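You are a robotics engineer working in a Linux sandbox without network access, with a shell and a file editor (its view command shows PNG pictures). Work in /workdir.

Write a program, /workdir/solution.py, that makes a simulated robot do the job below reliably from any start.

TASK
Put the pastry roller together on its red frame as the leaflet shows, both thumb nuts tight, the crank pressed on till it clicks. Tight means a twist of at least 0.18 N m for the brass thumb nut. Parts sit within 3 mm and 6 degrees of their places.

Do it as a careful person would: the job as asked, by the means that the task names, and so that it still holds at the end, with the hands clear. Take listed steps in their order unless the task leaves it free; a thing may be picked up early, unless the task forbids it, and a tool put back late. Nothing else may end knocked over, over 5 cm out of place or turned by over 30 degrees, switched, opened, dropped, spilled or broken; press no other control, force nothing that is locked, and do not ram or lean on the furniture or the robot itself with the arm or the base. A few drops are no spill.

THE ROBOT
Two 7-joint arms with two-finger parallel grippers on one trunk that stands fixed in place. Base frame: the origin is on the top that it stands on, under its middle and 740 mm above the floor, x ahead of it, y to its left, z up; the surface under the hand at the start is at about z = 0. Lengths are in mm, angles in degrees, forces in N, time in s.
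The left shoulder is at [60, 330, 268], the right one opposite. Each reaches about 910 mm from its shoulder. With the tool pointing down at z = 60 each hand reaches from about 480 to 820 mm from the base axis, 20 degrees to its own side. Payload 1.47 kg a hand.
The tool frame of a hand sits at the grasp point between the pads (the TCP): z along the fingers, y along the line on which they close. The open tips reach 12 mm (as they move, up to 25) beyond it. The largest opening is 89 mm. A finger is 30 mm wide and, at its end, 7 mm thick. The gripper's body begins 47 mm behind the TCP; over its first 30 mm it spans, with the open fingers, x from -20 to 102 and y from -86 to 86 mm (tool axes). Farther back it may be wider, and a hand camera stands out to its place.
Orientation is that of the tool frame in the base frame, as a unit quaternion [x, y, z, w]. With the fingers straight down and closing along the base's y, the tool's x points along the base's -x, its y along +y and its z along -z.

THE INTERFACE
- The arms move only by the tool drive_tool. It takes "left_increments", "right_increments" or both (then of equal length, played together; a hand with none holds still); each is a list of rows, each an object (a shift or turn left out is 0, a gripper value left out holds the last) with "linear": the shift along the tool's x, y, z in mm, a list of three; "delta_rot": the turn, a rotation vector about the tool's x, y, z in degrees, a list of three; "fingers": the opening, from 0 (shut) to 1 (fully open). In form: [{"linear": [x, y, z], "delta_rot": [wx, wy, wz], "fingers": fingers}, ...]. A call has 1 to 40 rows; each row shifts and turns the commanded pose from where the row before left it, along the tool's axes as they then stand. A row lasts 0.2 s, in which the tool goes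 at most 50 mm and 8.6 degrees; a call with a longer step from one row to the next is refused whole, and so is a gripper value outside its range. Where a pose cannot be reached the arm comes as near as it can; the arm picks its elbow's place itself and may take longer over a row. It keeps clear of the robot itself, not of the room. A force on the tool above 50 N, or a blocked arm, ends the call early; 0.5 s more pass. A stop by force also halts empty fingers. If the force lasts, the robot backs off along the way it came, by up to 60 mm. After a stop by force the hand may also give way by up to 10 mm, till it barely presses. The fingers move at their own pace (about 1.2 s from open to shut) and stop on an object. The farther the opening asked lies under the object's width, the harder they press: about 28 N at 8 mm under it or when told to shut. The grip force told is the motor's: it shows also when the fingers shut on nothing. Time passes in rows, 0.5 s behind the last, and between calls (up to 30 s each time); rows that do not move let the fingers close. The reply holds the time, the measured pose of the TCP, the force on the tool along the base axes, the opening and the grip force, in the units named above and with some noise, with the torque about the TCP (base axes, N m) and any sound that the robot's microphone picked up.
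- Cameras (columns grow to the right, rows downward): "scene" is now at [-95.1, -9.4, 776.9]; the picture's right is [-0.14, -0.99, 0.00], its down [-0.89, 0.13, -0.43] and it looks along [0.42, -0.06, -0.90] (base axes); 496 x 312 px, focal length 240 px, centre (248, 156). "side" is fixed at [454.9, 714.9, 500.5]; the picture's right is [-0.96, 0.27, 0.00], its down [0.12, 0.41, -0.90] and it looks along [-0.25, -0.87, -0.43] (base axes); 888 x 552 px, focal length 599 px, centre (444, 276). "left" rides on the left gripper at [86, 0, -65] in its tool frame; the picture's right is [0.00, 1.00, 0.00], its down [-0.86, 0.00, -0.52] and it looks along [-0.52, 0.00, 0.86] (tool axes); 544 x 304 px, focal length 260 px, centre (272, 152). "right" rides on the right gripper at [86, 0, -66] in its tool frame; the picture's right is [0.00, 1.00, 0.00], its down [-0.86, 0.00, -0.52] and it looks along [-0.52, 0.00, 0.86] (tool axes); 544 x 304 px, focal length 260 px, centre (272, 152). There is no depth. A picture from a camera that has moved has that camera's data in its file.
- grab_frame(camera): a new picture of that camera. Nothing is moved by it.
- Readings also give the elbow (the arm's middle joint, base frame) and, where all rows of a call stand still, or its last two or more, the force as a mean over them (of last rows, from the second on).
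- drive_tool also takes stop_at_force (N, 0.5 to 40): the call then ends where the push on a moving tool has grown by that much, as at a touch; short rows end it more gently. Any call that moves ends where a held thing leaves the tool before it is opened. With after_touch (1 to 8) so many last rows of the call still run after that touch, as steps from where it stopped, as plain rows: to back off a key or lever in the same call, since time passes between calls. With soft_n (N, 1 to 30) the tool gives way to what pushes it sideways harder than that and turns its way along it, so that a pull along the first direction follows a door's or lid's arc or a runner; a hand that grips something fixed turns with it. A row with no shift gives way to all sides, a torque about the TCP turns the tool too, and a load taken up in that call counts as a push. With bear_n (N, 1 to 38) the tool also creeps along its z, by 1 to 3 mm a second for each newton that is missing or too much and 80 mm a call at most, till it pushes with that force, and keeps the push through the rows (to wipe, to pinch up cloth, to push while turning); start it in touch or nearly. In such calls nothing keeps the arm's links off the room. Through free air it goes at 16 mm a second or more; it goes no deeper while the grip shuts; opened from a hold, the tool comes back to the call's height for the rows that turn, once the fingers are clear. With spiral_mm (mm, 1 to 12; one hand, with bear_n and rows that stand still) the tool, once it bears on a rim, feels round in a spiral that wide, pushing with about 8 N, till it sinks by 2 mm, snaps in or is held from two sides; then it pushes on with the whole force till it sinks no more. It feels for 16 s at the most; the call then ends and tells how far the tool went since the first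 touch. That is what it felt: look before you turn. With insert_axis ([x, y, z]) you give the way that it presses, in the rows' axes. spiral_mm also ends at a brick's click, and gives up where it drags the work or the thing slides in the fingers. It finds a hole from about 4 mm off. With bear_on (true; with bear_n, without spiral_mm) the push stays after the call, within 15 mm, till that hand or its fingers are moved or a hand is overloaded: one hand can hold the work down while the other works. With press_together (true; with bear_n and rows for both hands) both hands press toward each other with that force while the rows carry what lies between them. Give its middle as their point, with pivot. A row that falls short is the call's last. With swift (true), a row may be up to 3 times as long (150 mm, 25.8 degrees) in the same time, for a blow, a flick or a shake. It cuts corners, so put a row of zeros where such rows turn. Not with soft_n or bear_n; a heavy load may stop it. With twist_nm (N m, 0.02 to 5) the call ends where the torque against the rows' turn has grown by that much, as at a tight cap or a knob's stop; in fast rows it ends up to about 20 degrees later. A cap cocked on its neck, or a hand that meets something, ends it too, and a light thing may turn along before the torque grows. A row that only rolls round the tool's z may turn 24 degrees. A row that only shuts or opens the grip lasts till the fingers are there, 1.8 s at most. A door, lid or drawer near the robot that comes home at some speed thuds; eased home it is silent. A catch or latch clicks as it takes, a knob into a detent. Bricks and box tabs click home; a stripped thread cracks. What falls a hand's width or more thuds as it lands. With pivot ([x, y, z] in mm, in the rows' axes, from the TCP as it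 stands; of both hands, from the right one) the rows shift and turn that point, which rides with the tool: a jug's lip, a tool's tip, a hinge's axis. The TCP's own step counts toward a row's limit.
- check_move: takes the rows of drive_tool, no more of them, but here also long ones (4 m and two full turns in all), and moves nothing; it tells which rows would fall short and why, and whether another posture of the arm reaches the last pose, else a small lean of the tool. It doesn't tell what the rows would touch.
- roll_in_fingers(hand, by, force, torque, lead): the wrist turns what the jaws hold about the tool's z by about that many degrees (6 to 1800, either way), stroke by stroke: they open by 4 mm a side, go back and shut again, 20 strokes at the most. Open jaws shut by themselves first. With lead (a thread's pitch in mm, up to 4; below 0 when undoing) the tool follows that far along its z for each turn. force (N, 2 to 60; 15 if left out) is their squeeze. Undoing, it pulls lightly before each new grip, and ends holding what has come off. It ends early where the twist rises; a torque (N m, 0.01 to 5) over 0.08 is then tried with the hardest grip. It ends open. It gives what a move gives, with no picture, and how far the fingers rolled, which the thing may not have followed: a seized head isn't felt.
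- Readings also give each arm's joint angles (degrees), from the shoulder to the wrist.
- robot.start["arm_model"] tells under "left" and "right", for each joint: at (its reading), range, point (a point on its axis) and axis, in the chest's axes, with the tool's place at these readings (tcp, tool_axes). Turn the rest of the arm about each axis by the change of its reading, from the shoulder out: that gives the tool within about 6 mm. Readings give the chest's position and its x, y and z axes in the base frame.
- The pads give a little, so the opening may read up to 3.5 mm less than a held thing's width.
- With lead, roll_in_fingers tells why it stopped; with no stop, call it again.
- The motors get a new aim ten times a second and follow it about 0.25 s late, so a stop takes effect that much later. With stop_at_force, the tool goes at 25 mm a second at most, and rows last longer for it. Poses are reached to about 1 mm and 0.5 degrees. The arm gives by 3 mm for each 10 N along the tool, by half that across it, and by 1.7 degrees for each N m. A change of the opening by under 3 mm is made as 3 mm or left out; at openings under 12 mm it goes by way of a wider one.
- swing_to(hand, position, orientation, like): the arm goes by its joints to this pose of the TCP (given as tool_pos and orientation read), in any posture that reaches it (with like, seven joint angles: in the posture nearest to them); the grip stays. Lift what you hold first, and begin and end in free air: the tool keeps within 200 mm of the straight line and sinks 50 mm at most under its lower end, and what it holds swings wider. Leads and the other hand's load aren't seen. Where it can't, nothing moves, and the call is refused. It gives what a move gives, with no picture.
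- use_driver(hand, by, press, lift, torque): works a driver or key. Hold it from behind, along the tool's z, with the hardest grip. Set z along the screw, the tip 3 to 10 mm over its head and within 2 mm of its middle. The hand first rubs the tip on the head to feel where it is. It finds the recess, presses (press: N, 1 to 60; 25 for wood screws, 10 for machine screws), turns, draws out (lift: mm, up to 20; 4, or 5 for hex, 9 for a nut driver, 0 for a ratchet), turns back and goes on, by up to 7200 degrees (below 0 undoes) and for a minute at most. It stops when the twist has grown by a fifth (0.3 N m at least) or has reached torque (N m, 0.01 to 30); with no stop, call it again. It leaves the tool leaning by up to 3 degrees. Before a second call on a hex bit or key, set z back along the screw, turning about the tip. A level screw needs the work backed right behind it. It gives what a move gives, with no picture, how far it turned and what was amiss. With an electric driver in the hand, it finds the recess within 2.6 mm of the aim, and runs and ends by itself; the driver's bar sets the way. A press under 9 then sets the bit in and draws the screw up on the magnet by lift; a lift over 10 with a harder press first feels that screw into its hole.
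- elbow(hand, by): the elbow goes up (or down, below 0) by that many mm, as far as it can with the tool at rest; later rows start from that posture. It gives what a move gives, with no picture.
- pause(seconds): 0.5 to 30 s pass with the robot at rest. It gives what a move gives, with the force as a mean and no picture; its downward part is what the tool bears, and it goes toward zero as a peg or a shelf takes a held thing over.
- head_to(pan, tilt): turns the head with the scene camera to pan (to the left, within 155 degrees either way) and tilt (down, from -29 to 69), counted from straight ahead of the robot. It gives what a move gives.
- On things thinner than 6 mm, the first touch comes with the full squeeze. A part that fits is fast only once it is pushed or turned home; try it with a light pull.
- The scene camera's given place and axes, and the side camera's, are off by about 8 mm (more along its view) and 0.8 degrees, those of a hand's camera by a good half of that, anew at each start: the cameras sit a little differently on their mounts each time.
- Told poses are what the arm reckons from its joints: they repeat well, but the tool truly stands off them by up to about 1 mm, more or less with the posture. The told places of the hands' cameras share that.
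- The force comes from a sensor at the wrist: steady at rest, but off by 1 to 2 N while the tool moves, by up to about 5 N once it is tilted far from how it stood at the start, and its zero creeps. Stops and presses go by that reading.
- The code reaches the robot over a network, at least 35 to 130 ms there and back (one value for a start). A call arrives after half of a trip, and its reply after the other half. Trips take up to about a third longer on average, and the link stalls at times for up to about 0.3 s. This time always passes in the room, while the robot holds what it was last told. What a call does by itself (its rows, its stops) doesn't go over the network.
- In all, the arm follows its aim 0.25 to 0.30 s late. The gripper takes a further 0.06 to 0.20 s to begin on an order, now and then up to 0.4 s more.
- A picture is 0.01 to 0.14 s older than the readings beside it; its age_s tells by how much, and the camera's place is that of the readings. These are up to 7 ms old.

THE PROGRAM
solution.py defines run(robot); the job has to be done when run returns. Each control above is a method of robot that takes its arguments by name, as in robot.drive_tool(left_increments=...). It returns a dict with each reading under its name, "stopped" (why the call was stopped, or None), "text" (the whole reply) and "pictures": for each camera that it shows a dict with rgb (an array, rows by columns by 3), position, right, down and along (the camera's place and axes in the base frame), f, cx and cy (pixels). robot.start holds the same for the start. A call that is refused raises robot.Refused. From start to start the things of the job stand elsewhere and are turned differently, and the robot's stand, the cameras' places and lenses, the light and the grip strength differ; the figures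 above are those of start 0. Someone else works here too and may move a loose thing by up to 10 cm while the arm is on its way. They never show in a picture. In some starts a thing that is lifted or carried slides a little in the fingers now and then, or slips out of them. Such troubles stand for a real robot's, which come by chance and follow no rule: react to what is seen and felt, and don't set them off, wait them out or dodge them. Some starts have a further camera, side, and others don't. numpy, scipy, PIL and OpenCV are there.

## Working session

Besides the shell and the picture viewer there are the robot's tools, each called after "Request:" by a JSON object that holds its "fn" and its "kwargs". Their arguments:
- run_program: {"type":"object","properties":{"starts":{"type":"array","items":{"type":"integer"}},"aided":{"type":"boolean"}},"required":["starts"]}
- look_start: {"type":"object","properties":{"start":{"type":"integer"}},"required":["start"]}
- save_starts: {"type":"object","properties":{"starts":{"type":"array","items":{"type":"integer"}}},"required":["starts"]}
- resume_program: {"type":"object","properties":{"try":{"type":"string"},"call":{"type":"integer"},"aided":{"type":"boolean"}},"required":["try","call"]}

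Start 0 reads:
clock: 0.0
left_tool_pos: [386.2, -63.8, 348.5]
left_orientation: [0.0, 1.0, 0.0, 0.0]
left_contact_force: [0.0, 0.0, 0.0]
left_ft_torque: [0.0, 0.0, 0.0]
left_grip_width: 88.8
left_grip_force: 0.1
left_joint angles: [48.4, 6.8, 2.1, 89.0, -0.3, 84.2, -129.5]
left_elbow: [116.0, 264.1, 553.0]
right_tool_pos: [371.2, -471.8, 347.0]
right_orientation: [0.0, 1.0, 0.0, 0.0]
right_contact_force: [0.0, 0.0, 0.0]
right_ft_torque: [0.0, 0.0, 0.0]
right_grip_width: 88.8
right_grip_force: 0.1
right_joint angles: [-60.5, -30.4, 26.6, 122.1, 13.2, 85.7, 141.9]
right_elbow: [27.0, -225.0, 545.0]
chest position: [-0.1, -0.1, 267.9]
chest axes: [[1.0, 0.0, 0.0], [0.0, 1.0, 0.0], [0.0, 0.0, 1.0]]
head pan, tilt: [-8.3, 64.6]
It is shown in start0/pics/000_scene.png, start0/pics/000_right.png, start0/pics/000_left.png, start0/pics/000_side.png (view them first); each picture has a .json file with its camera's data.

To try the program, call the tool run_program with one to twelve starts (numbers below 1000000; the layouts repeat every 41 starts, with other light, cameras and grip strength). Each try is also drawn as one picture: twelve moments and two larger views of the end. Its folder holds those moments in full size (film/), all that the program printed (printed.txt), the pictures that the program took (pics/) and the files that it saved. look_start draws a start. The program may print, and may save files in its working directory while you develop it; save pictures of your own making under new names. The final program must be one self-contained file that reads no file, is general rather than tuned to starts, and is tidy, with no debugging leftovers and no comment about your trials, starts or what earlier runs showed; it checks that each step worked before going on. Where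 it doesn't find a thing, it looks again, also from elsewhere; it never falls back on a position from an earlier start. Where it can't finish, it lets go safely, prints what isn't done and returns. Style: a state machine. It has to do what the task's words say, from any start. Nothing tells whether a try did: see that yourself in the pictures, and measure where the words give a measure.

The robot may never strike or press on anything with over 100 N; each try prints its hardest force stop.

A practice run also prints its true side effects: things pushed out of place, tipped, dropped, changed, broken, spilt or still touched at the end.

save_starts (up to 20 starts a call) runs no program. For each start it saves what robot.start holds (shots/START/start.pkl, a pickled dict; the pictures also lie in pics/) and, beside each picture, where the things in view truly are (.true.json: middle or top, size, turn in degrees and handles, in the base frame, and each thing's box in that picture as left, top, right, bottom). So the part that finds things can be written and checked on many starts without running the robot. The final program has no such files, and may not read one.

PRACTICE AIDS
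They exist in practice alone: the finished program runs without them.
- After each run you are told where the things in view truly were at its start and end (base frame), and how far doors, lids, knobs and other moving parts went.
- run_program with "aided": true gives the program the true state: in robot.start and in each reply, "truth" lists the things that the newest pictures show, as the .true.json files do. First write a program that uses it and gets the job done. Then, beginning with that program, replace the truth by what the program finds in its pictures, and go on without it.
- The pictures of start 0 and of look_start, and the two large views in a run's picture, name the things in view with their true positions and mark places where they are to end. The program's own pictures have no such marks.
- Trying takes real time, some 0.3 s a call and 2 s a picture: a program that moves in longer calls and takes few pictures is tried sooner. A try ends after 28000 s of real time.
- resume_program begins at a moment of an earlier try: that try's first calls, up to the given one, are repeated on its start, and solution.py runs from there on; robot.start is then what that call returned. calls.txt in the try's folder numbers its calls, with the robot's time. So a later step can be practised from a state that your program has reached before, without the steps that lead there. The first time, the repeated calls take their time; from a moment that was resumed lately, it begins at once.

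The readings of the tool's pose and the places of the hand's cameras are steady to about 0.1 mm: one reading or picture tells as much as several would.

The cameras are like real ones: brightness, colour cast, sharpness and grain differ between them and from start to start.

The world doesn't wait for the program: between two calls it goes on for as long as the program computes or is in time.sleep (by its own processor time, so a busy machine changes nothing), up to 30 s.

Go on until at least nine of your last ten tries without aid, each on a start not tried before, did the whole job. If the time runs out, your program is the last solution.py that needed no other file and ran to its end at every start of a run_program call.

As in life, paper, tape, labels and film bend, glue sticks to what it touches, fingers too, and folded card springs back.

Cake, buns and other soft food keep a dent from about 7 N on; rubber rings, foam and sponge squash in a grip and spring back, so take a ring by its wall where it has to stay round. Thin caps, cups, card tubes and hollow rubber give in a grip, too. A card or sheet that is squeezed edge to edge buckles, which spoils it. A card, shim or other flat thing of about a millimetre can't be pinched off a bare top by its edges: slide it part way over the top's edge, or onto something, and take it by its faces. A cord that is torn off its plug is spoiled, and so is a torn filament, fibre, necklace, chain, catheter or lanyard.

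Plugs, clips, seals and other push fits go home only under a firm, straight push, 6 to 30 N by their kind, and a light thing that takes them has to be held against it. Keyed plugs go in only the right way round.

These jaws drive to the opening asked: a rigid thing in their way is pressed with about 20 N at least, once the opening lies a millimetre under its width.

```bash
cd /workdir && ls -laR . | head -60 && cat start0/pics/*.json && nproc && free -g && python3 -V && pip list 2>/dev/null
```

```text
.:
total 16
drwxr-xr-x  4 agent agent 4096 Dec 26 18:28 .
drwxr-xr-x 22 root  root  4096 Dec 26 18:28 ..
drwxr-xr-x  2 agent agent 4096 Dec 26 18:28 pics
drwxr-xr-x  3 agent agent 4096 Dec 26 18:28 start0

./pics:
total 8
drwxr-xr-x 2 agent agent 4096 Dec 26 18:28 .
drwxr-xr-x 4 agent agent 4096 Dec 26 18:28 ..

./start0:
total 12
drwxr-xr-x 3 agent agent 4096 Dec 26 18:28 .
drwxr-xr-x 4 agent agent 4096 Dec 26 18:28 ..
drwxr-xr-x 2 agent agent 4096 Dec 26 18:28 pics

./start0/pics:
total 1448
drwxr-xr-x 2 agent agent   4096 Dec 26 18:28 .
drwxr-xr-x 3 agent agent   4096 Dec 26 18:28 ..
-rw-r--r-- 1 agent agent    188 Jan  1  1970 000_left.json
-rw-r--r-- 1 agent agent 253797 Jan  1  1970 000_left.png
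-rw-r--r-- 1 agent agent    193 Jan  1  1970 000_right.json
-rw-r--r-- 1 agent agent 261773 Jan  1  1970 000_right.png
-rw-r--r-- 1 agent agent    195 Jan  1  1970 000_scene.json
-rw-r--r-- 1 agent agent 252669 Jan  1  1970 000_scene.png
-rw-r--r-- 1 agent agent    194 Jan  1  1970 000_side.json
-rw-r--r-- 1 agent agent 687421 Jan  1  1970 000_side.png
{"position": [300.1, -63.7, 413.2], "right": [-0.0003, 1.0, -0.0], "down": [0.8566, 0.0003, 0.516], "along": [0.516, 0.0002, -0.8566], "f": 259.6, "cx": 272.0, "cy": 152.0, "age_s": 0.043}{"position": [284.9, -472.6, 413.3], "right": [-0.0007, 1.0, 0.0006], "down": [0.8567, 0.0003, 0.5159], "along": [0.5159, 0.0009, -0.8567], "f": 259.6, "cx": 272.0, "cy": 152.0, "age_s": 0.049}{"position": [-95.1, -9.4, 776.9], "right": [-0.1436, -0.9896, 0.0], "down": [-0.8943, 0.1297, -0.4283], "along": [0.4239, -0.0615, -0.9036], "f": 239.7, "cx": 248.0, "cy": 156.0, "age_s": 0.049}{"position": [454.9, 714.9, 500.5], "right": [-0.9623, 0.2719, 0.0], "down": [0.117, 0.4141, -0.9027], "along": [-0.2454, -0.8687, -0.4303], "f": 599.3, "cx": 444.0, "cy": 276.0, "age_s": 0.039}2
               total        used        free      shared  buff/cache   available
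Mem:               3           0           3           0           0           3
Swap:              0           0           0
Python 3.13.15
```

View /workdir/start0/pics/000_scene.png

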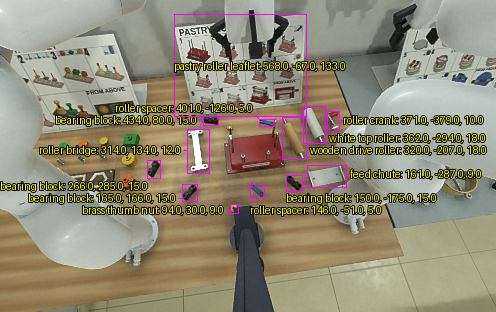

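View /workdir/start0/pics/000_side.png

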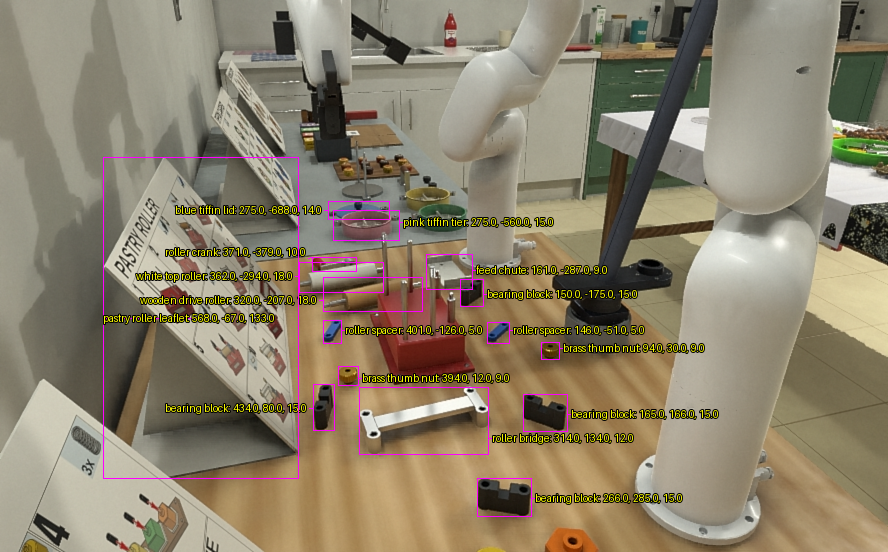

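View /workdir/start0/pics/000_left.png

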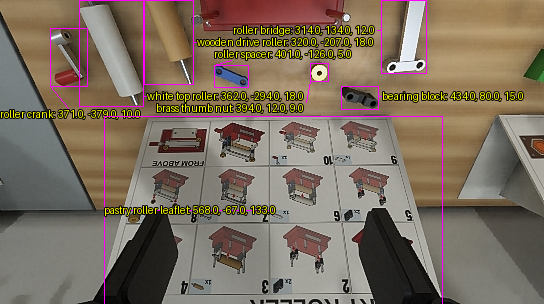

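View /workdir/start0/pics/000_right.png

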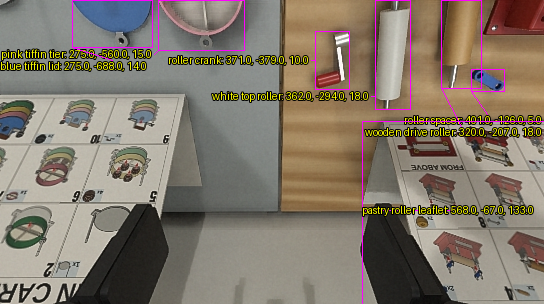

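Request:
{"fn": "save_starts", "kwargs": {"starts": [0,1,2,3,4,5,6,7,8,9,10,11,12,13,14,15,16,17,18,19]}}

```text
shots/0: start.pkl, pics/000_scene.true.json, pics/000_right.true.json, pics/000_left.true.json, pics/000_side.true.json
shots/1: start.pkl, pics/000_scene.true.json, pics/000_right.true.json, pics/000_left.true.json, pics/000_side.true.json
shots/2: start.pkl, pics/000_scene.true.json, pics/000_right.true.json, pics/000_left.true.json, pics/000_side.true.json
shots/3: start.pkl, pics/000_scene.true.json, pics/000_right.true.json, pics/000_left.true.json, pics/000_side.true.json
shots/4: start.pkl, pics/000_scene.true.json, pics/000_right.true.json, pics/000_left.true.json, pics/000_side.true.json
shots/5: start.pkl, pics/000_scene.true.json, pics/000_right.true.json, pics/000_left.true.json, pics/000_side.true.json
shots/6: start.pkl, pics/000_scene.true.json, pics/000_right.true.json, pics/000_left.true.json, pics/000_side.true.json
shots/7: start.pkl, pics/000_scene.true.json, pics/000_right.true.json, pics/000_left.true.json, pics/000_side.true.json
shots/8: start.pkl, pics/000_scene.true.json, pics/000_right.true.json, pics/000_left.true.json, pics/000_side.true.json
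shots/9: start.pkl, pics/000_scene.true.json, pics/000_right.true.json, pics/000_left.true.json, pics/000_side.true.json
shots/10: start.pkl, pics/000_scene.true.json, pics/000_right.true.json, pics/000_left.true.json, pics/000_side.true.json
shots/11: start.pkl, pics/000_scene.true.json, pics/000_right.true.json, pics/000_left.true.json, pics/000_side.true.json
shots/12: start.pkl, pics/000_scene.true.json, pics/000_right.true.json, pics/000_left.true.json, pics/000_side.true.json
shots/13: start.pkl, pics/000_scene.true.json, pics/000_right.true.json, pics/000_left.true.json, pics/000_side.true.json
shots/14: start.pkl, pics/000_scene.true.json, pics/000_right.true.json, pics/000_left.true.json, pics/000_side.true.json
shots/15: start.pkl, pics/000_scene.true.json, pics/000_right.true.json, pics/000_left.true.json, pics/000_side.true.json
shots/16: start.pkl, pics/000_scene.true.json, pics/000_right.true.json, pics/000_left.true.json, pics/000_side.true.json
shots/17: start.pkl, pics/000_scene.true.json, pics/000_right.true.json, pics/000_left.true.json, pics/000_side.true.json
shots/18: start.pkl, pics/000_scene.true.json, pics/000_right.true.json, pics/000_left.true.json, pics/000_side.true.json
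shots/19: start.pkl, pics/000_scene.true.json, pics/000_right.true.json, pics/000_left.true.json, pics/000_side.true.json
```

Request:
{"fn": "look_start", "kwargs": {"start": 1}}

```text
clock: 0.0
left_tool_pos: [391.3, 14.2, 419.4]
left_orientation: [0.0, 1.0, 0.0, 0.0]
left_contact_force: [0.0, 0.0, 0.0]
left_ft_torque: [0.0, 0.0, 0.0]
left_grip_width: 88.8
left_grip_force: 0.0
left_joint angles: [36.3, -1.2, 7.1, 86.7, 0.1, 94.5, -136.5]
left_elbow: [92.9, 298.2, 562.0]
right_tool_pos: [420.4, -437.1, 359.6]
right_orientation: [0.0, 1.0, -0.001, 0.001]
right_contact_force: [0.0, 0.0, 0.0]
right_ft_torque: [0.0, 0.0, 0.0]
right_grip_width: 88.8
right_grip_force: 0.0
right_joint angles: [-61.4, -25.1, 34.7, 114.6, 14.0, 86.5, 149.8]
right_elbow: [45.1, -240.9, 552.4]
chest position: [-0.2, 0.1, 268.0]
chest axes: [[1.0, 0.0, 0.0], [0.0, 1.0, 0.0], [0.0, 0.0, 1.0]]
pictures: runs/002_start1/pics/000_scene.png, runs/002_start1/pics/000_right.png, runs/002_start1/pics/000_left.png, runs/002_start1/pics/000_side.png
```

View /workdir/runs/002_start1/pics/000_side.png

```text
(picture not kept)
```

View /workdir/runs/002_start1/pics/000_scene.png

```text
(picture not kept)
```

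Request:
{"fn": "save_starts", "kwargs": {"starts": [20,21,22,23,24,25,26,27,28,29,30,31,32,33,34,35,36,37,38,39]}}

```text
shots/20: start.pkl, pics/000_scene.true.json, pics/000_right.true.json, pics/000_left.true.json, pics/000_side.true.json
shots/21: start.pkl, pics/000_scene.true.json, pics/000_right.true.json, pics/000_left.true.json, pics/000_side.true.json
shots/22: start.pkl, pics/000_scene.true.json, pics/000_right.true.json, pics/000_left.true.json, pics/000_side.true.json
shots/23: start.pkl, pics/000_scene.true.json, pics/000_right.true.json, pics/000_left.true.json, pics/000_side.true.json
shots/24: start.pkl, pics/000_scene.true.json, pics/000_right.true.json, pics/000_left.true.json, pics/000_side.true.json
shots/25: start.pkl, pics/000_scene.true.json, pics/000_right.true.json, pics/000_left.true.json, pics/000_side.true.json
shots/26: start.pkl, pics/000_scene.true.json, pics/000_right.true.json, pics/000_left.true.json, pics/000_side.true.json
shots/27: start.pkl, pics/000_scene.true.json, pics/000_right.true.json, pics/000_left.true.json, pics/000_side.true.json
shots/28: start.pkl, pics/000_scene.true.json, pics/000_right.true.json, pics/000_left.true.json, pics/000_side.true.json
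shots/29: start.pkl, pics/000_scene.true.json, pics/000_right.true.json, pics/000_left.true.json, pics/000_side.true.json
shots/30: start.pkl, pics/000_scene.true.json, pics/000_right.true.json, pics/000_left.true.json, pics/000_side.true.json
shots/31: start.pkl, pics/000_scene.true.json, pics/000_right.true.json, pics/000_left.true.json, pics/000_side.true.json
shots/32: start.pkl, pics/000_scene.true.json, pics/000_right.true.json, pics/000_left.true.json, pics/000_side.true.json
shots/33: start.pkl, pics/000_scene.true.json, pics/000_right.true.json, pics/000_left.true.json, pics/000_side.true.json
shots/34: start.pkl, pics/000_scene.true.json, pics/000_right.true.json, pics/000_left.true.json, pics/000_side.true.json
shots/35: start.pkl, pics/000_scene.true.json, pics/000_right.true.json, pics/000_left.true.json, pics/000_side.true.json
shots/36: start.pkl, pics/000_scene.true.json, pics/000_right.true.json, pics/000_left.true.json, pics/000_side.true.json
shots/37: start.pkl, pics/000_scene.true.json, pics/000_right.true.json, pics/000_left.true.json, pics/000_side.true.json
shots/38: start.pkl, pics/000_scene.true.json, pics/000_right.true.json, pics/000_left.true.json, pics/000_side.true.json
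shots/39: start.pkl, pics/000_scene.true.json, pics/000_right.true.json, pics/000_left.true.json, pics/000_side.true.json
```

```bash
cd /workdir && mkdir -p dev && cat > dev/truth.py <<'E'
import json,glob,pickle,os
def things(s):
    out={}
    for f in glob.glob(f'/workdir/shots/{s}/pics/*.true.json'):
        for t in json.load(open(f))['things']:
            out[(t['name'],tuple(t['centre']))]=t
    return sorted(out.values(),key=lambda t:t['name'])
def start(s): return pickle.load(open(f'/workdir/shots/{s}/start.pkl','rb'))
if __name__=='__main__':
    for s in range(40):
        d=start(s)
        print(s,'side' in d['pictures'],d['left_tool_pos'],d['right_tool_pos'],d['head pan, tilt'], d['pictures']['left']['f'],d['pictures']['scene']['f'])
        print('   ',' '.join(f"{t['name'].split()[-1][:4]}({t['centre'][0]:.0f},{t['centre'][1]:.0f},{t['centre'][2]:.0f}|{t['yaw']:.0f},{t['tilt']})" for t in things(s)))
E
python3 dev/truth.py
```

```text
0 True [386.2, -63.8, 348.5] [371.2, -471.8, 347.0] [-8.3, 64.6] 259.6 239.7
    bloc(266,285,15|63,0) bloc(434,80,15|-17,0) bloc(150,-175,15|127,0) bloc(165,166,15|44,0) lid(275,-688,14|0,0) nut(94,30,9|-5,0) nut(394,12,9|163,0) chut(161,-287,9|-87,0) leaf(568,-67,133|-90,0) tier(275,-560,15|0,0) brid(314,134,12|-176,0) cran(371,-379,10|15,90) spac(401,-126,5|155,0) spac(146,-51,5|-49,0) roll(362,-294,18|-82,90) roll(320,-207,18|-79,90)Traceback (most recent call last):
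  File "/workdir/dev/truth.py", line 12, in <module>
    print(s,'side' in d['pictures'],d['left_tool_pos'],d['right_tool_pos'],d['head pan, tilt'], d['pictures']['left']['f'],d['pictures']['scene']['f'])
                                                                           ~^^^^^^^^^^^^^^^^^^
KeyError: 'head pan, tilt'
```

```bash
cd /workdir && sed -i "s/d\['head pan, tilt'\]/d.get('head pan, tilt')/" dev/truth.py && python3 dev/truth.py; ls shots/*/pics | head -30
```

```text
0 True [386.2, -63.8, 348.5] [371.2, -471.8, 347.0] [-8.3, 64.6] 259.6 239.7
    bloc(266,285,15|63,0) bloc(434,80,15|-17,0) bloc(150,-175,15|127,0) bloc(165,166,15|44,0) lid(275,-688,14|0,0) nut(94,30,9|-5,0) nut(394,12,9|163,0) chut(161,-287,9|-87,0) leaf(568,-67,133|-90,0) tier(275,-560,15|0,0) brid(314,134,12|-176,0) cran(371,-379,10|15,90) spac(401,-126,5|155,0) spac(146,-51,5|-49,0) roll(362,-294,18|-82,90) roll(320,-207,18|-79,90)
1 True [391.3, 14.2, 419.4] [420.4, -437.1, 359.6] None 259.6 409.7
    bloc(204,18,15|146,0) bloc(301,177,15|15,0) bloc(88,213,15|-140,0) bloc(171,204,15|123,0) lid(325,-638,14|0,0) nut(379,341,9|140,0) nut(511,288,9|18,0) chut(194,-274,9|92,0) leaf(607,-11,133|-91,0) tier(325,-510,15|0,0) brid(439,80,12|-76,0) cran(417,-314,10|-14,90) spac(458,-81,5|179,0) spac(236,303,5|-79,0) roll(380,-233,18|-93,90) roll(285,-159,18|-89,90)
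2 True [317.0, -48.5, 413.0] [380.9, -423.0, 407.0] None 259.6 328.4
    bloc(154,-195,15|-41,0) bloc(160,-102,15|-127,0) bloc(205,-423,15|-19,0) bloc(181,69,15|-90,0) nut(159,-260,9|-121,0) nut(543,75,9|-157,0) chut(154,-530,9|-99,0) leaf(622,-263,133|-91,0) brid(406,-71,12|139,0) cran(415,-575,10|-15,90) spac(466,-312,5|62,0) spac(294,-84,5|-16,0) roll(358,-485,18|-93,90) roll(361,-410,18|-95,90)
3 True [390.9, -24.6, 381.6] [68.1, -730.5, 402.5] None 259.6 293.9
    bloc(249,-205,15|116,0) bloc(352,-115,15|89,0) bloc(219,-43,15|63,0) bloc(433,-294,15|-115,0) nut(561,-95,9|106,0) nut(289,-148,9|26,0) chut(97,-622,9|54,0) shel(440,70,17|-100,0) shel(280,70,17|-82,0) brid(466,-176,12|-90,0) cran(335,-693,10|2,90) spac(188,-415,5|85,0) spac(138,-249,5|-178,0) roll(407,-596,18|-96,90) roll(335,-510,18|-79,90) shel(360,70,17|-90,0)
4 True [391.7, -9.6, 399.6] [332.7, -321.5, 393.4] None 259.6 413.1
    bloc(172,-44,15|-2,0) bloc(194,-128,15|-112,0) bloc(440,28,15|-137,0) bloc(163,43,15|-143,0) nut(280,180,9|-97,0) nut(259,274,9|-45,0) chut(228,-330,9|20,0) leaf(623,-39,133|-91,0) brid(141,193,12|-107,0) cran(455,-373,10|14,90) spac(457,123,5|55,0) spac(469,-59,5|49,0) roll(400,-283,18|-86,90) roll(346,-194,18|-87,90)
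5 True [319.3, -24.9, 384.5] [372.6, -520.8, 348.9] None 259.6 328.8
    bloc(173,-123,15|128,0) bloc(208,153,15|-69,0) bloc(433,-113,15|160,0) bloc(380,147,15|-58,0) lid(325,-738,14|0,0) nut(416,-27,9|-163,0) nut(210,-61,9|155,0) chut(518,-500,9|-75,0) tier(145,-610,15|0,0) tier(325,-610,15|0,0) brid(484,151,12|-91,0) cran(323,-423,10|3,90) spac(174,64,5|-120,0) spac(386,71,5|2,0) roll(354,-338,18|-81,90) roll(374,-266,18|-85,90)
6 True [317.5, -41.2, 389.9] [356.4, -443.7, 374.8] [-10.8, 63.5] 259.6 186.3
    bloc(183,-203,15|65,0) bloc(395,217,15|14,0) bloc(153,130,15|-166,0) bloc(219,80,15|-117,0) nut(208,214,9|-162,0) nut(233,140,9|-130,0) chut(146,-99,9|100,0) tier(145,-560,15|0,0) leaf(622,-71,133|-89,0) tier(325,-560,15|0,0) brid(468,243,12|-97,0) cran(319,-392,10|15,90) spac(418,4,5|17,0) spac(488,-2,5|174,0) roll(358,-293,18|-74,90) roll(377,-210,18|-90,90)
7 True [462.8, 6.0, 315.5] [419.4, -459.3, 378.6] None 259.6 365.3
    bloc(308,179,15|-6,0) bloc(153,188,15|-179,0) bloc(213,-82,15|-178,0) bloc(417,-39,15|40,0) lid(325,-688,14|0,0) nut(335,72,9|-174,0) nut(421,19,9|-114,0) chut(119,-170,9|-79,0) leaf(624,-74,133|-91,0) tier(325,-560,15|0,0) brid(463,150,12|92,0) cran(491,-388,10|-18,90) spac(433,-147,5|161,0) spac(543,197,5|173,0) roll(399,-302,18|-86,90) roll(392,-234,18|-96,90)
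8 True [462.3, 6.8, 345.6] [419.0, -458.8, 412.9] None 259.6 374.8
    bloc(173,1,15|-12,0) bloc(478,295,15|-117,0) bloc(220,-75,15|3,0) bloc(109,149,15|136,0) nut(260,145,9|-83,0) nut(179,238,9|102,0) chut(116,-226,9|171,0) leaf(604,-8,133|-91,0) tier(325,-510,15|0,0) brid(335,259,12|36,0) cran(448,-331,10|-5,90) spac(456,21,5|162,0) spac(202,158,5|43,0) roll(406,-232,18|-98,90) roll(393,-169,18|-90,90)
9 True [391.2, -24.7, 406.2] [373.7, -462.5, 385.0] [-12.0, 63.7] 259.6 251.7
    bloc(127,-35,15|2,0) bloc(372,76,15|76,0) bloc(298,100,15|180,0) bloc(211,83,15|39,0) lid(325,-688,14|0,0) nut(180,168,9|167,0) nut(166,220,9|-98,0) chut(122,-190,9|-35,0) leaf(605,-102,133|-86,0) tier(325,-560,15|0,0) brid(385,279,12|173,0) cran(335,-389,10|10,90) spac(447,-83,5|124,0) spac(428,26,5|173,0) roll(390,-305,18|-94,90) roll(332,-204,18|-77,90)
10 True [318.7, -33.9, 382.9] [303.2, -439.6, 390.6] None 259.6 428.6
    bloc(172,239,15|8,0) bloc(87,8,15|-151,0) bloc(394,-170,15|-3,0) bloc(150,18,15|41,0) nut(148,-72,9|-90,0) nut(339,11,9|173,0) chut(98,-177,9|153,0) leaf(563,-148,133|-91,0) tier(275,-610,15|0,0) brid(475,195,12|8,0) cran(238,-444,10|14,90) spac(300,72,5|69,0) spac(81,122,5|167,0) roll(353,-346,18|-85,90) roll(333,-257,18|-74,90)
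11 True [315.9, -51.9, 402.7] [374.4, -436.8, 329.4] None 259.6 382.5
    bloc(210,-385,15|129,0) bloc(394,-85,15|-148,0) bloc(60,-148,15|20,0) bloc(480,-144,15|166,0) nut(130,49,9|46,0) nut(246,-102,9|126,0) chut(189,-494,9|-3,0) shel(280,170,17|-82,0) leaf(619,-260,133|-90,0) brid(483,65,12|-15,0) cran(387,-560,10|11,90) spac(312,-129,5|-77,0) spac(457,-322,5|-50,0) roll(417,-485,18|-92,90) roll(386,-415,18|-99,90) shel(360,170,17|-90,0)
12 True [462.9, 14.6, 358.2] [407.9, -437.7, 327.4] None 259.6 373.4
    bloc(454,-163,15|76,0) bloc(232,96,15|118,0) bloc(220,220,15|-6,0) bloc(367,300,15|-37,0) lid(325,-688,14|0,0) nut(135,134,9|-177,0) nut(271,217,9|-82,0) chut(177,-210,9|-80,0) leaf(600,-42,133|-90,0) tier(325,-560,15|0,0) brid(441,149,12|-92,0) cran(461,-373,10|17,90) spac(534,272,5|-20,0) spac(308,108,5|42,0) roll(336,-300,18|-90,90) roll(385,-240,18|-88,90)
13 True [390.1, -34.7, 291.3] [382.1, -448.1, 317.9] None 259.6 376.2
    bloc(182,79,15|129,0) bloc(76,101,15|22,0) bloc(386,-121,15|62,0) bloc(325,147,15|-169,0) lid(275,-688,14|0,0) nut(148,-22,9|-128,0) nut(311,84,9|80,0) chut(180,-274,9|-125,0) leaf(570,-63,133|-91,0) tier(275,-560,15|0,0) brid(339,238,12|-169,0) cran(303,-379,10|-24,90) spac(158,-90,5|-113,0) spac(183,-181,5|-84,0) roll(336,-296,18|-94,90) roll(340,-220,18|-90,90)
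14 True [385.7, 67.1, 350.5] [381.5, -262.6, 349.2] None 259.6 347.7
    bloc(395,-27,15|55,0) bloc(150,211,15|87,0) bloc(429,301,15|32,0) bloc(74,151,15|52,0) nut(153,79,9|77,0) nut(379,44,9|-161,0) chut(109,-54,9|-96,0) leaf(560,-35,133|-89,0) tier(275,-510,15|0,0) brid(336,197,12|-73,0) cran(201,-316,10|-8,90) spac(450,229,5|7,0) spac(414,361,5|71,0) roll(359,-255,18|-97,90) roll(304,-163,18|-93,90)
15 True [462.9, 8.8, 343.4] [348.2, -305.1, 357.6] None 259.6 361.5
    bloc(307,120,15|121,0) bloc(150,-63,15|55,0) bloc(113,98,15|-22,0) bloc(484,288,15|-163,0) nut(472,-32,9|-67,0) nut(139,260,9|91,0) chut(108,-184,9|19,0) leaf(616,-92,133|-92,0) tier(325,-560,15|0,0) brid(454,162,12|-97,0) cran(344,-391,10|4,90) spac(208,71,5|104,0) spac(342,182,5|36,0) roll(372,-293,18|-104,90) roll(373,-200,18|-89,90)
16 True [317.8, 40.7, 381.5] [285.0, -269.8, 420.3] None 259.6 311.9
    bloc(325,241,15|5,0) bloc(274,177,15|-108,0) bloc(133,228,15|100,0) bloc(208,-47,15|-23,0) nut(431,308,9|-69,0) nut(395,227,9|-76,0) chut(189,-337,9|75,0) leaf(618,-43,133|-90,0) brid(409,108,12|-178,0) cran(397,-392,10|-5,90) spac(463,20,5|-108,0) spac(141,182,5|108,0) roll(348,-310,18|-87,90) roll(360,-215,18|-74,90)
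17 True [391.6, -1.8, 393.8] [419.0, -447.9, 378.7] None 259.6 405.1
    bloc(156,-95,15|77,0) bloc(210,23,15|141,0) bloc(229,265,15|72,0) bloc(546,226,15|21,0) nut(447,267,9|-108,0) nut(213,156,9|145,0) chut(197,-210,9|-175,0) leaf(600,-78,133|-91,0) tier(325,-560,15|0,0) brid(377,159,12|165,0) cran(246,-372,10|37,90) spac(444,-81,5|-41,0) spac(436,-1,5|13,0) roll(393,-290,18|-87,90) roll(390,-220,18|-90,90)
18 True [315.5, -55.9, 373.6] [410.5, -455.0, 353.3] None 259.6 304.3
    bloc(82,-95,15|120,0) bloc(438,-91,15|37,0) bloc(167,186,15|155,0) bloc(265,246,15|113,0) lid(325,-688,14|0,0) nut(183,354,9|-14,0) nut(168,-26,9|22,0) chut(34,-233,9|175,0) leaf(607,-89,133|-91,0) tier(325,-560,15|0,0) brid(541,221,12|156,0) cran(351,-382,10|-6,90) spac(202,-145,5|38,0) spac(359,292,5|3,0) roll(361,-293,18|-91,90) roll(356,-212,18|-86,90)
19 True [390.4, -31.7, 291.2] [333.1, -417.2, 364.4] None 259.6 338.8
    bloc(253,94,15|-162,0) bloc(381,-6,15|107,0) bloc(454,-141,15|-41,0) bloc(117,188,15|-94,0) nut(474,-204,9|-77,0) nut(403,189,9|116,0) chut(196,-284,9|-96,0) shel(440,270,17|-100,0) leaf(619,-178,133|-89,0) brid(414,100,12|-174,0) cran(313,-500,10|-8,90) spac(229,-13,5|83,0) spac(354,-272,5|97,0) roll(358,-393,18|-77,90) roll(392,-322,18|-91,90) shel(360,270,17|-90,0)
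20 True [316.5, -50.2, 417.1] [406.1, -473.5, 409.7] None 259.6 412.7
    bloc(179,-124,15|2,0) bloc(117,-96,15|86,0) bloc(293,201,15|-70,0) bloc(384,-73,15|56,0) nut(310,134,9|142,0) nut(323,272,9|110,0) chut(232,-376,9|82,0) leaf(569,-43,133|-90,0) tier(275,-560,15|0,0) brid(407,233,12|-94,0) cran(365,-368,10|18,90) spac(413,18,5|66,0) spac(103,156,5|-85,0) roll(279,-282,18|-90,90) roll(318,-202,18|-88,90)
21 True [462.8, -15.7, 362.1] [360.3, -529.8, 326.2] None 259.6 306.1
    bloc(192,-15,15|3,0) bloc(438,-61,15|99,0) bloc(170,-110,15|-35,0) bloc(218,152,15|-160,0) lid(325,-688,14|0,0) nut(259,78,9|86,0) nut(84,99,9|42,0) chut(31,-192,9|144,0) leaf(618,-69,133|-90,0) tier(325,-560,15|0,0) brid(461,144,12|87,0) cran(379,-383,10|-18,90) spac(321,289,5|65,0) spac(179,292,5|30,0) roll(383,-289,18|-103,90) roll(364,-203,18|-84,90)
22 True [389.6, -36.7, 290.7] [408.3, -423.0, 343.6] None 259.6 414.8
    bloc(544,-18,15|-148,0) bloc(128,-204,15|144,0) bloc(203,-244,15|-153,0) bloc(279,15,15|-48,0) nut(390,-102,9|-103,0) nut(114,-73,9|-28,0) chut(134,-555,9|141,0) shel(440,170,17|-100,0) leaf(601,-296,133|-88,0) brid(405,26,12|65,0) cran(346,-583,10|0,90) spac(193,43,5|81,0) spac(347,-100,5|-180,0) roll(381,-489,18|-77,90) roll(347,-402,18|-95,90) shel(360,170,17|-90,0)
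23 True [461.4, -33.0, 335.4] [413.6, -430.8, 336.6] None 259.6 352.5
    bloc(163,42,15|-146,0) bloc(495,251,15|162,0) bloc(235,112,15|-62,0) bloc(157,125,15|-94,0) lid(275,-688,14|0,0) nut(398,-15,9|152,0) nut(267,252,9|-48,0) chut(123,-133,9|107,0) leaf(567,-48,133|-93,0) tier(275,-560,15|0,0) brid(399,156,12|-89,0) cran(379,-349,10|-11,90) spac(425,-121,5|161,0) spac(175,249,5|-109,0) roll(323,-275,18|-88,90) roll(326,-199,18|-83,90)
24 True [356.4, 161.9, 340.6] [370.8, -126.9, 343.0] None 259.6 427.8
    bloc(409,333,15|-103,0) bloc(381,41,15|162,0) bloc(148,205,15|-124,0) bloc(205,300,15|-163,0) nut(326,152,9|-136,0) nut(429,6,9|-168,0) chut(118,16,9|111,0) shel(390,420,17|-100,0) leaf(569,-10,133|-90,0) brid(409,222,12|-83,0) cran(324,-309,10|13,90) spac(416,-82,5|-38,0) spac(241,219,5|31,0) roll(340,-236,18|-93,90) roll(320,-151,18|-92,90) shel(310,420,17|-90,0)
25 True [392.1, -1.4, 389.5] [435.5, -455.5, 382.1] None 259.6 318.1
    bloc(179,-108,15|-178,0) bloc(313,185,15|-85,0) bloc(408,92,15|-129,0) bloc(266,283,15|68,0) nut(137,-2,9|-114,0) nut(130,168,9|-12,0) chut(91,-134,9|-178,0) leaf(554,-56,133|-89,0) tier(275,-510,15|0,0) brid(456,251,12|-20,0) cran(404,-327,10|-12,90) spac(230,145,5|30,0) spac(162,80,5|-126,0) leaf(519,-770,133|-90,0) roll(287,-251,18|-95,90) roll(275,-183,18|-94,90)
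26 True [462.1, -10.3, 360.8] [385.4, -427.8, 398.1] None 259.6 326.0
    bloc(164,-250,15|75,0) bloc(352,-16,15|-147,0) bloc(227,-319,15|37,0) bloc(114,-41,15|161,0) nut(412,-223,9|-150,0) nut(445,-167,9|-98,0) chut(120,-473,9|-170,0) shel(440,170,17|-100,0) leaf(613,-264,133|-89,0) brid(577,30,12|-22,0) cran(391,-585,10|-30,90) spac(455,-56,5|-156,0) spac(214,-73,5|-89,0) roll(308,-495,18|-91,90) roll(393,-403,18|-70,90) shel(360,170,17|-90,0)
27 True [316.8, -47.8, 390.8] [426.7, -453.9, 366.2] None 259.6 348.1
    bloc(406,-258,15|-161,0) bloc(239,-151,15|146,0) bloc(448,-127,15|-101,0) bloc(192,-257,15|135,0) nut(333,91,9|31,0) nut(388,-108,9|-8,0) chut(174,-476,9|-121,0) shel(280,170,17|-82,0) leaf(613,-255,133|-93,0) brid(594,32,12|-158,0) cran(492,-578,10|-18,90) spac(212,-329,5|118,0) spac(164,-93,5|34,0) roll(353,-482,18|-94,90) roll(364,-405,18|-95,90) shel(360,170,17|-90,0)
28 True [391.4, -4.3, 418.0] [369.2, -523.6, 346.7] None 259.6 428.6
    bloc(445,-163,15|-14,0) bloc(296,98,15|20,0) bloc(450,-244,15|103,0) bloc(171,-104,15|2,0) nut(293,177,9|127,0) nut(261,11,9|162,0) chut(181,-440,9|-41,0) tier(145,-660,15|0,0) leaf(619,-160,133|-90,0) tier(325,-660,15|0,0) brid(441,112,12|-93,0) cran(406,-496,10|-14,90) spac(436,-19,5|-36,0) spac(222,-182,5|-148,0) roll(357,-378,18|-87,90) roll(304,-296,18|-91,90)
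29 True [390.6, -28.9, 376.9] [441.3, -497.3, 402.9] None 259.6 428.6
    bloc(359,-94,15|12,0) bloc(199,-53,15|105,0) bloc(460,-230,15|-153,0) bloc(346,-149,15|-83,0) nut(222,-219,9|72,0) nut(238,15,9|-129,0) chut(84,-511,9|84,0) shel(440,170,17|-100,0) shel(280,170,17|-82,0) brid(429,-25,12|-87,0) cran(386,-590,10|15,90) spac(198,-148,5|144,0) spac(262,-116,5|51,0) roll(393,-479,18|-85,90) roll(259,-411,18|-84,90) shel(360,170,17|-90,0)
30 True [462.7, 14.8, 388.9] [421.2, -384.6, 328.4] None 259.6 325.5
    bloc(296,227,15|134,0) bloc(22,112,15|92,0) bloc(173,-61,15|167,0) bloc(181,253,15|115,0) lid(275,-638,14|0,0) nut(402,164,9|-164,0) nut(372,330,9|-94,0) chut(107,-199,9|-160,0) leaf(566,-8,133|-90,0) tier(275,-510,15|0,0) brid(462,271,12|180,0) cran(358,-345,10|-2,90) spac(210,135,5|-141,0) spac(397,1,5|164,0) roll(305,-243,18|-79,90) roll(354,-161,18|-96,90)
31 True [375.6, 109.4, 401.3] [369.6, -278.3, 327.3] None 259.6 428.6
    bloc(415,6,15|146,0) bloc(202,311,15|143,0) bloc(473,260,15|19,0) bloc(227,220,15|-175,0) nut(308,371,9|-1,0) nut(137,228,9|173,0) chut(131,-16,9|125,0) leaf(570,-14,133|-88,0) tier(275,-510,15|0,0) brid(391,272,12|-94,0) cran(203,-334,10|15,90) spac(369,136,5|-15,0) spac(297,187,5|-79,0) roll(335,-250,18|-96,90) roll(340,-182,18|-88,90)
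32 True [318.0, 39.7, 388.3] [366.5, -283.1, 318.4] None 259.6 426.1
    bloc(220,99,15|23,0) bloc(209,207,15|60,0) bloc(167,-39,15|-92,0) bloc(302,143,15|-72,0) nut(274,64,9|-79,0) nut(197,12,9|-121,0) chut(184,-116,9|177,0) leaf(604,-49,133|-91,0) tier(325,-560,15|0,0) brid(447,165,12|-95,0) cran(493,-317,10|12,90) spac(460,294,5|-49,0) spac(429,-12,5|-148,0) roll(347,-304,18|-91,90) roll(379,-215,18|-69,90)
33 True [380.1, 94.3, 375.5] [314.8, -233.4, 392.8] None 259.6 349.6
    bloc(254,174,15|155,0) bloc(534,187,15|-51,0) bloc(293,249,15|28,0) bloc(191,322,15|14,0) nut(461,-84,9|-111,0) nut(165,154,9|84,0) chut(141,-178,9|82,0) leaf(615,-102,133|-88,0) brid(410,182,12|-89,0) cran(278,-356,10|4,90) spac(410,66,5|71,0) spac(208,77,5|-169,0) roll(333,-274,18|-92,90) roll(346,-204,18|-89,90)
34 True [462.3, 15.4, 346.0] [395.0, -427.4, 353.3] None 259.6 384.5
    bloc(141,-33,15|-78,0) bloc(128,-91,15|-51,0) bloc(381,34,15|177,0) bloc(157,58,15|-139,0) nut(260,83,9|158,0) nut(177,154,9|-162,0) chut(396,-89,9|-134,0) leaf(569,-78,133|-91,0) tier(275,-560,15|0,0) brid(383,230,12|-113,0) cran(332,-392,10|8,90) spac(232,301,5|118,0) spac(96,232,5|27,0) roll(309,-292,18|-91,90) roll(282,-210,18|-101,90)
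35 True [391.5, -9.2, 401.8] [327.2, -378.2, 403.0] None 259.6 428.6
    bloc(159,-57,15|113,0) bloc(133,52,15|-94,0) bloc(325,76,15|93,0) bloc(454,12,15|-35,0) nut(142,0,9|-96,0) nut(368,213,9|85,0) chut(198,-280,9|131,0) leaf(608,-156,133|-91,0) brid(445,163,12|-101,0) cran(290,-444,10|-17,90) spac(183,-143,5|122,0) spac(295,228,5|132,0) roll(372,-356,18|-87,90) roll(383,-281,18|-93,90)
36 True [495.8, -0.6, 335.4] [353.4, -410.9, 323.3] None 259.6 419.9
    bloc(161,-215,15|117,0) bloc(240,155,15|27,0) bloc(213,57,15|-14,0) bloc(302,205,15|38,0) nut(184,131,9|-124,0) nut(300,28,9|168,0) chut(37,-191,9|-2,0) leaf(549,-121,133|-90,0) tier(275,-610,15|0,0) brid(500,174,12|149,0) cran(353,-444,10|-12,90) spac(71,110,5|-114,0) spac(138,20,5|109,0) roll(319,-341,18|-80,90) roll(310,-252,18|-93,90)
37 True [314.1, -63.0, 409.1] [366.9, -467.3, 370.0] None 259.6 428.6
    bloc(477,24,15|-12,0) bloc(193,-381,15|61,0) bloc(446,-162,15|-141,0) bloc(407,-34,15|-176,0) nut(318,-67,9|75,0) nut(293,17,9|33,0) chut(140,-531,9|-156,0) leaf(607,-268,133|-88,0) brid(209,-126,12|-104,0) cran(403,-583,10|2,90) spac(145,120,5|-83,0) spac(426,-232,5|170,0) roll(381,-481,18|-83,90) roll(378,-399,18|-79,90)
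38 True [461.6, -33.2, 323.6] [419.5, -512.4, 417.2] None 259.6 428.6
    bloc(199,-286,15|145,0) bloc(252,-19,15|132,0) bloc(430,-221,15|47,0) bloc(136,-188,15|58,0) nut(165,-99,9|109,0) nut(122,-13,9|-102,0) chut(154,-475,9|8,0) shel(440,170,17|-100,0) leaf(618,-222,133|-90,0) brid(455,-90,12|-88,0) cran(387,-581,10|9,90) spac(270,-105,5|23,0) spac(417,51,5|-36,0) roll(427,-505,18|-91,90) roll(411,-426,18|-79,90) shel(360,170,17|-90,0)
39 True [387.2, 58.9, 291.1] [345.7, -308.4, 405.9] None 259.6 367.1
    bloc(396,140,15|-11,0) bloc(345,39,15|-37,0) bloc(430,20,15|143,0) bloc(454,-45,15|106,0) nut(479,-107,9|-103,0) nut(262,92,9|-42,0) chut(168,-96,9|15,0) shel(440,320,17|-100,0) leaf(622,-70,133|-90,0) brid(285,216,12|-176,0) cran(392,-424,10|7,90) spac(173,-5,5|11,0) spac(189,88,5|117,0) roll(355,-346,18|-85,90) roll(394,-279,18|-92,90) shel(360,320,17|-90,0)
shots/0/pics:
000_left.json
000_left.png
000_left.true.json
000_right.json
000_right.png
000_right.true.json
000_scene.json
000_scene.png
000_scene.true.json
000_side.json
000_side.png
000_side.true.json

shots/1/pics:
000_left.json
000_left.png
000_left.true.json
000_right.json
000_right.png
000_right.true.json
000_scene.json
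000_scene.png
000_scene.true.json
000_side.json
000_side.png
000_side.true.json

shots/10/pics:
000_left.json
```

```bash
cd /workdir && cat > dev/mont.py <<'E'
import sys; sys.path.insert(0,'/workdir/dev')
from truth import *
import numpy as np, cv2
def mont(ims,cols,labels=None,scale=1):
    h=max(i.shape[0] for i in ims); w=max(i.shape[1] for i in ims)
    rows=(len(ims)+cols-1)//cols
    M=np.zeros((rows*h,cols*w,3),np.uint8)
    for k,i in enumerate(ims):
        i=i.copy()
        if labels: cv2.putText(i,str(labels[k]),(4,16),0,0.55,(255,255,0),2)
        M[k//cols*h:k//cols*h+i.shape[0],k%cols*w:k%cols*w+i.shape[1]]=i
    if scale!=1: M=cv2.resize(M,None,fx=scale,fy=scale,interpolation=cv2.INTER_CUBIC)
    return M
def save(p,rgb): cv2.imwrite(p,rgb[...,::-1])
if __name__=='__main__':
    for s in range(40):
        p=start(s)['pictures']
        c=p['scene']; print(s,c['rgb'].shape,c['position'],c['along'],c['f'],p['left']['rgb'].shape,p['side']['position'],p['side']['rgb'].shape)
    save('/workdir/pics/m_scene.png',mont([start(s)['pictures']['scene']['rgb'] for s in range(12)],3,list(range(12))))
E
python3 dev/mont.py; python3 -c "
import pickle
d=pickle.load(open('shots/1/start.pkl','rb')); print(d['text'])"; cat runs/002_start1/pics/000_scene.json
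```

```text
0 (312, 496, 3) [-95.1  -9.4 776.9] [ 0.4239 -0.0615 -0.9036] 239.7 (304, 544, 3) [454.9 714.9 500.5] (552, 888, 3)
1 (312, 496, 3) [-102.6  -50.5 1118.4] [ 0.317   0.036  -0.9477] 409.7 (304, 544, 3) [567.8 804.7 398.6] (552, 888, 3)
2 (312, 496, 3) [ 572.9 -211.3 1092.4] [-0.279  -0.0931 -0.9558] 328.4 (304, 544, 3) [  -78.4 -1116.4   448.6] (552, 888, 3)
3 (312, 496, 3) [ 472.6 -275.5 1108.2] [-0.2703 -0.0586 -0.961 ] 293.9 (304, 544, 3) [   40.2 -1218.9   582.1] (552, 888, 3)
4 (312, 496, 3) [-148.8  -59.1 1065.7] [ 0.3746 -0.0039 -0.9272] 413.1 (304, 544, 3) [ 132.6 -959.5  409.5] (552, 888, 3)
5 (312, 496, 3) [ 330.6 -357.6 1179.6] [-0.0373  0.1452 -0.9887] 328.8 (304, 544, 3) [   34.  -1100.9   448.3] (552, 888, 3)
6 (312, 496, 3) [-94.  -12.6 778.3] [ 0.4386 -0.0837 -0.8948] 186.3 (304, 544, 3) [573.1 766.6 410.1] (552, 888, 3)
7 (312, 496, 3) [ -79.2 -109.1 1125. ] [ 0.2609  0.0292 -0.9649] 365.3 (304, 544, 3) [440.5 749.1 545.9] (552, 888, 3)
8 (312, 496, 3) [ -70.2    1.7 1124.1] [ 0.2507 -0.0025 -0.9681] 374.8 (304, 544, 3) [  445.1 -1261.7   639. ] (552, 888, 3)
9 (312, 496, 3) [-94.5 -13.9 778. ] [ 0.4332 -0.0925 -0.8965] 251.7 (304, 544, 3) [371.1 753.2 524.9] (552, 888, 3)
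10 (312, 496, 3) [-186.9 -133.1 1427.4] [ 0.2403  0.046  -0.9696] 428.6 (304, 544, 3) [ 367.6 -956.   532.4] (552, 888, 3)
11 (312, 496, 3) [ 528.8 -145.1 1085.5] [-0.1735 -0.1063 -0.9791] 382.5 (304, 544, 3) [-339.6 -960.6  506. ] (552, 888, 3)
12 (312, 496, 3) [ -20.6  -68.8 1118.4] [ 0.2421  0.0289 -0.9698] 373.4 (304, 544, 3) [ 238.1 -972.5  412.7] (552, 888, 3)
13 (312, 496, 3) [  -9.1   86.5 1032.8] [ 0.1958 -0.1879 -0.9625] 376.2 (304, 544, 3) [330.3 720.3 488.8] (552, 888, 3)
14 (312, 496, 3) [-157.6 -145.4 1067.9] [ 0.3729  0.1207 -0.92  ] 347.7 (304, 544, 3) [ 553.8 -788.8  442.1] (552, 888, 3)
15 (312, 496, 3) [ -87.8  -17.4 1114.4] [ 0.2785 -0.0147 -0.9603] 361.5 (304, 544, 3) [ 402.5 -900.3  562.3] (552, 888, 3)
16 (312, 496, 3) [ -94.4  169.8 1065.2] [ 0.2648 -0.1647 -0.9501] 311.9 (304, 544, 3) [ 407.5 -872.5  580.7] (552, 888, 3)
17 (312, 496, 3) [ -90.7   22.5 1077.7] [ 0.3908 -0.0949 -0.9156] 405.1 (304, 544, 3) [  500.2 -1245.5   668.8] (552, 888, 3)
18 (312, 496, 3) [ -88.   -71.4 1117. ] [ 0.2058  0.0434 -0.9776] 304.3 (304, 544, 3) [-1557.1 -2122.8   841.6] (552, 888, 3)
19 (312, 496, 3) [ 528.6 -342.5 1033.9] [-0.2609  0.2366 -0.9359] 338.8 (304, 544, 3) [   63.2 -1020.8   359.4] (552, 888, 3)
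20 (312, 496, 3) [8.0000e-01 1.8000e+00 1.1159e+03] [ 0.1776 -0.1144 -0.9774] 412.7 (304, 544, 3) [  360.3 -1270.8   640.8] (552, 888, 3)
21 (312, 496, 3) [  15.8  -50.3 1131.9] [ 0.1208 -0.0079 -0.9926] 306.1 (304, 544, 3) [462.9 682.2 590.3] (552, 888, 3)
22 (312, 496, 3) [ 542.9 -398.4 1050.3] [-0.2785  0.1244 -0.9524] 414.8 (304, 544, 3) [-409.3  301.5  546.3] (552, 888, 3)
23 (312, 496, 3) [ -61.9   12.2 1112.3] [ 0.2941 -0.0647 -0.9536] 352.5 (304, 544, 3) [ 507.  -925.7  443.1] (552, 888, 3)
24 (312, 496, 3) [ 9.000e-01 -1.169e+02  1.091e+03] [ 0.2019  0.1568 -0.9668] 427.8 (304, 544, 3) [ 388.3 -799.6  556.2] (552, 888, 3)
25 (312, 496, 3) [  -6.9  -10.4 1117.7] [ 0.1863  0.0188 -0.9823] 318.1 (304, 544, 3) [573.4 720.3 485.2] (552, 888, 3)
26 (312, 496, 3) [ 506.5 -139.5 1119.9] [-0.1541 -0.1158 -0.9812] 326.0 (304, 544, 3) [   54.8 -1110.9   592.5] (552, 888, 3)
27 (312, 496, 3) [ 524.3 -164.2 1106.6] [-0.1452 -0.114  -0.9828] 348.1 (304, 544, 3) [  -28.7 -1049.8   542.6] (552, 888, 3)
28 (312, 496, 3) [-122.5  105.1 1396.6] [ 0.2491 -0.2505 -0.9355] 428.6 (304, 544, 3) [   51.4 -1045.6   381. ] (552, 888, 3)
29 (312, 496, 3) [ 447.4 -445.  1434.7] [-0.1666  0.0951 -0.9814] 428.6 (304, 544, 3) [ -115.4 -1112.4   453.9] (552, 888, 3)
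30 (312, 496, 3) [  23.1    8.7 1112.6] [ 0.172   0.0031 -0.9851] 325.5 (304, 544, 3) [364.  819.4 534.4] (552, 888, 3)
31 (312, 496, 3) [ -77.2  -25.5 1057.6] [ 0.3806  0.0276 -0.9243] 428.6 (304, 544, 3) [380.6 812.7 512.6] (552, 888, 3)
32 (312, 496, 3) [  -6.6 -218.8 1101.9] [ 0.2411  0.1923 -0.9513] 426.1 (304, 544, 3) [  155.3 -1248.5   582.8] (552, 888, 3)
33 (312, 496, 3) [ -10.5    9.2 1052.2] [ 0.2376 -0.0164 -0.9712] 349.6 (304, 544, 3) [ 164.4 -860.5  415.5] (552, 888, 3)
34 (312, 496, 3) [  28.9  -35.8 1106.7] [ 0.1569 -0.0051 -0.9876] 384.5 (304, 544, 3) [  504.8 -1170.4   682. ] (552, 888, 3)
35 (312, 496, 3) [ -60.7   95.5 1040.3] [ 0.3813 -0.1852 -0.9057] 428.6 (304, 544, 3) [305.2 702.3 561.2] (552, 888, 3)
36 (312, 496, 3) [  -8.8   40.9 1121.5] [ 0.2291 -0.1044 -0.9678] 419.9 (304, 544, 3) [475.7 709.8 541.4] (552, 888, 3)
37 (312, 496, 3) [ 583.    80.  1389.4] [-0.2367 -0.2362 -0.9424] 428.6 (304, 544, 3) [ -423.9 -1684.6   787.3] (552, 888, 3)
38 (312, 496, 3) [ 303.  -278.8 1105.4] [ 0.0294  0.0165 -0.9994] 428.6 (304, 544, 3) [-407.5  358.3  363.3] (552, 888, 3)
39 (312, 496, 3) [  44.1 -204.8 1090. ] [ 0.2184  0.0796 -0.9726] 367.1 (304, 544, 3) [  43.3 -938.   493.1] (552, 888, 3)
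clock: 0.0
left_tool_pos: [391.3, 14.2, 419.4]
left_orientation: [0.0, 1.0, 0.0, 0.0]
left_contact_force: [0.0, 0.0, 0.0]
left_ft_torque: [0.0, 0.0, 0.0]
left_grip_width: 88.8
left_grip_force: 0.0
left_joint angles: [36.3, -1.2, 7.1, 86.7, 0.1, 94.5, -136.5]
left_elbow: [92.9, 298.2, 562.0]
right_tool_pos: [420.4, -437.1, 359.6]
right_orientation: [0.0, 1.0, -0.001, 0.001]
right_contact_force: [0.0, 0.0, 0.0]
right_ft_torque: [0.0, 0.0, 0.0]
right_grip_width: 88.8
right_grip_force: 0.0
right_joint angles: [-61.4, -25.1, 34.7, 114.6, 14.0, 86.5, 149.8]
right_elbow: [45.1, -240.9, 552.4]
chest position: [-0.2, 0.1, 268.0]
chest axes: [[1.0, 0.0, 0.0], [0.0, 1.0, 0.0], [0.0, 0.0, 1.0]]
{"position": [-102.6, -50.5, 1118.4], "right": [0.113, -0.9936, 0.0], "down": [-0.9417, -0.1071, -0.319], "along": [0.317, 0.036, -0.9477], "f": 409.7, "cx": 248.0, "cy": 156.0, "age_s": 0.085}
```

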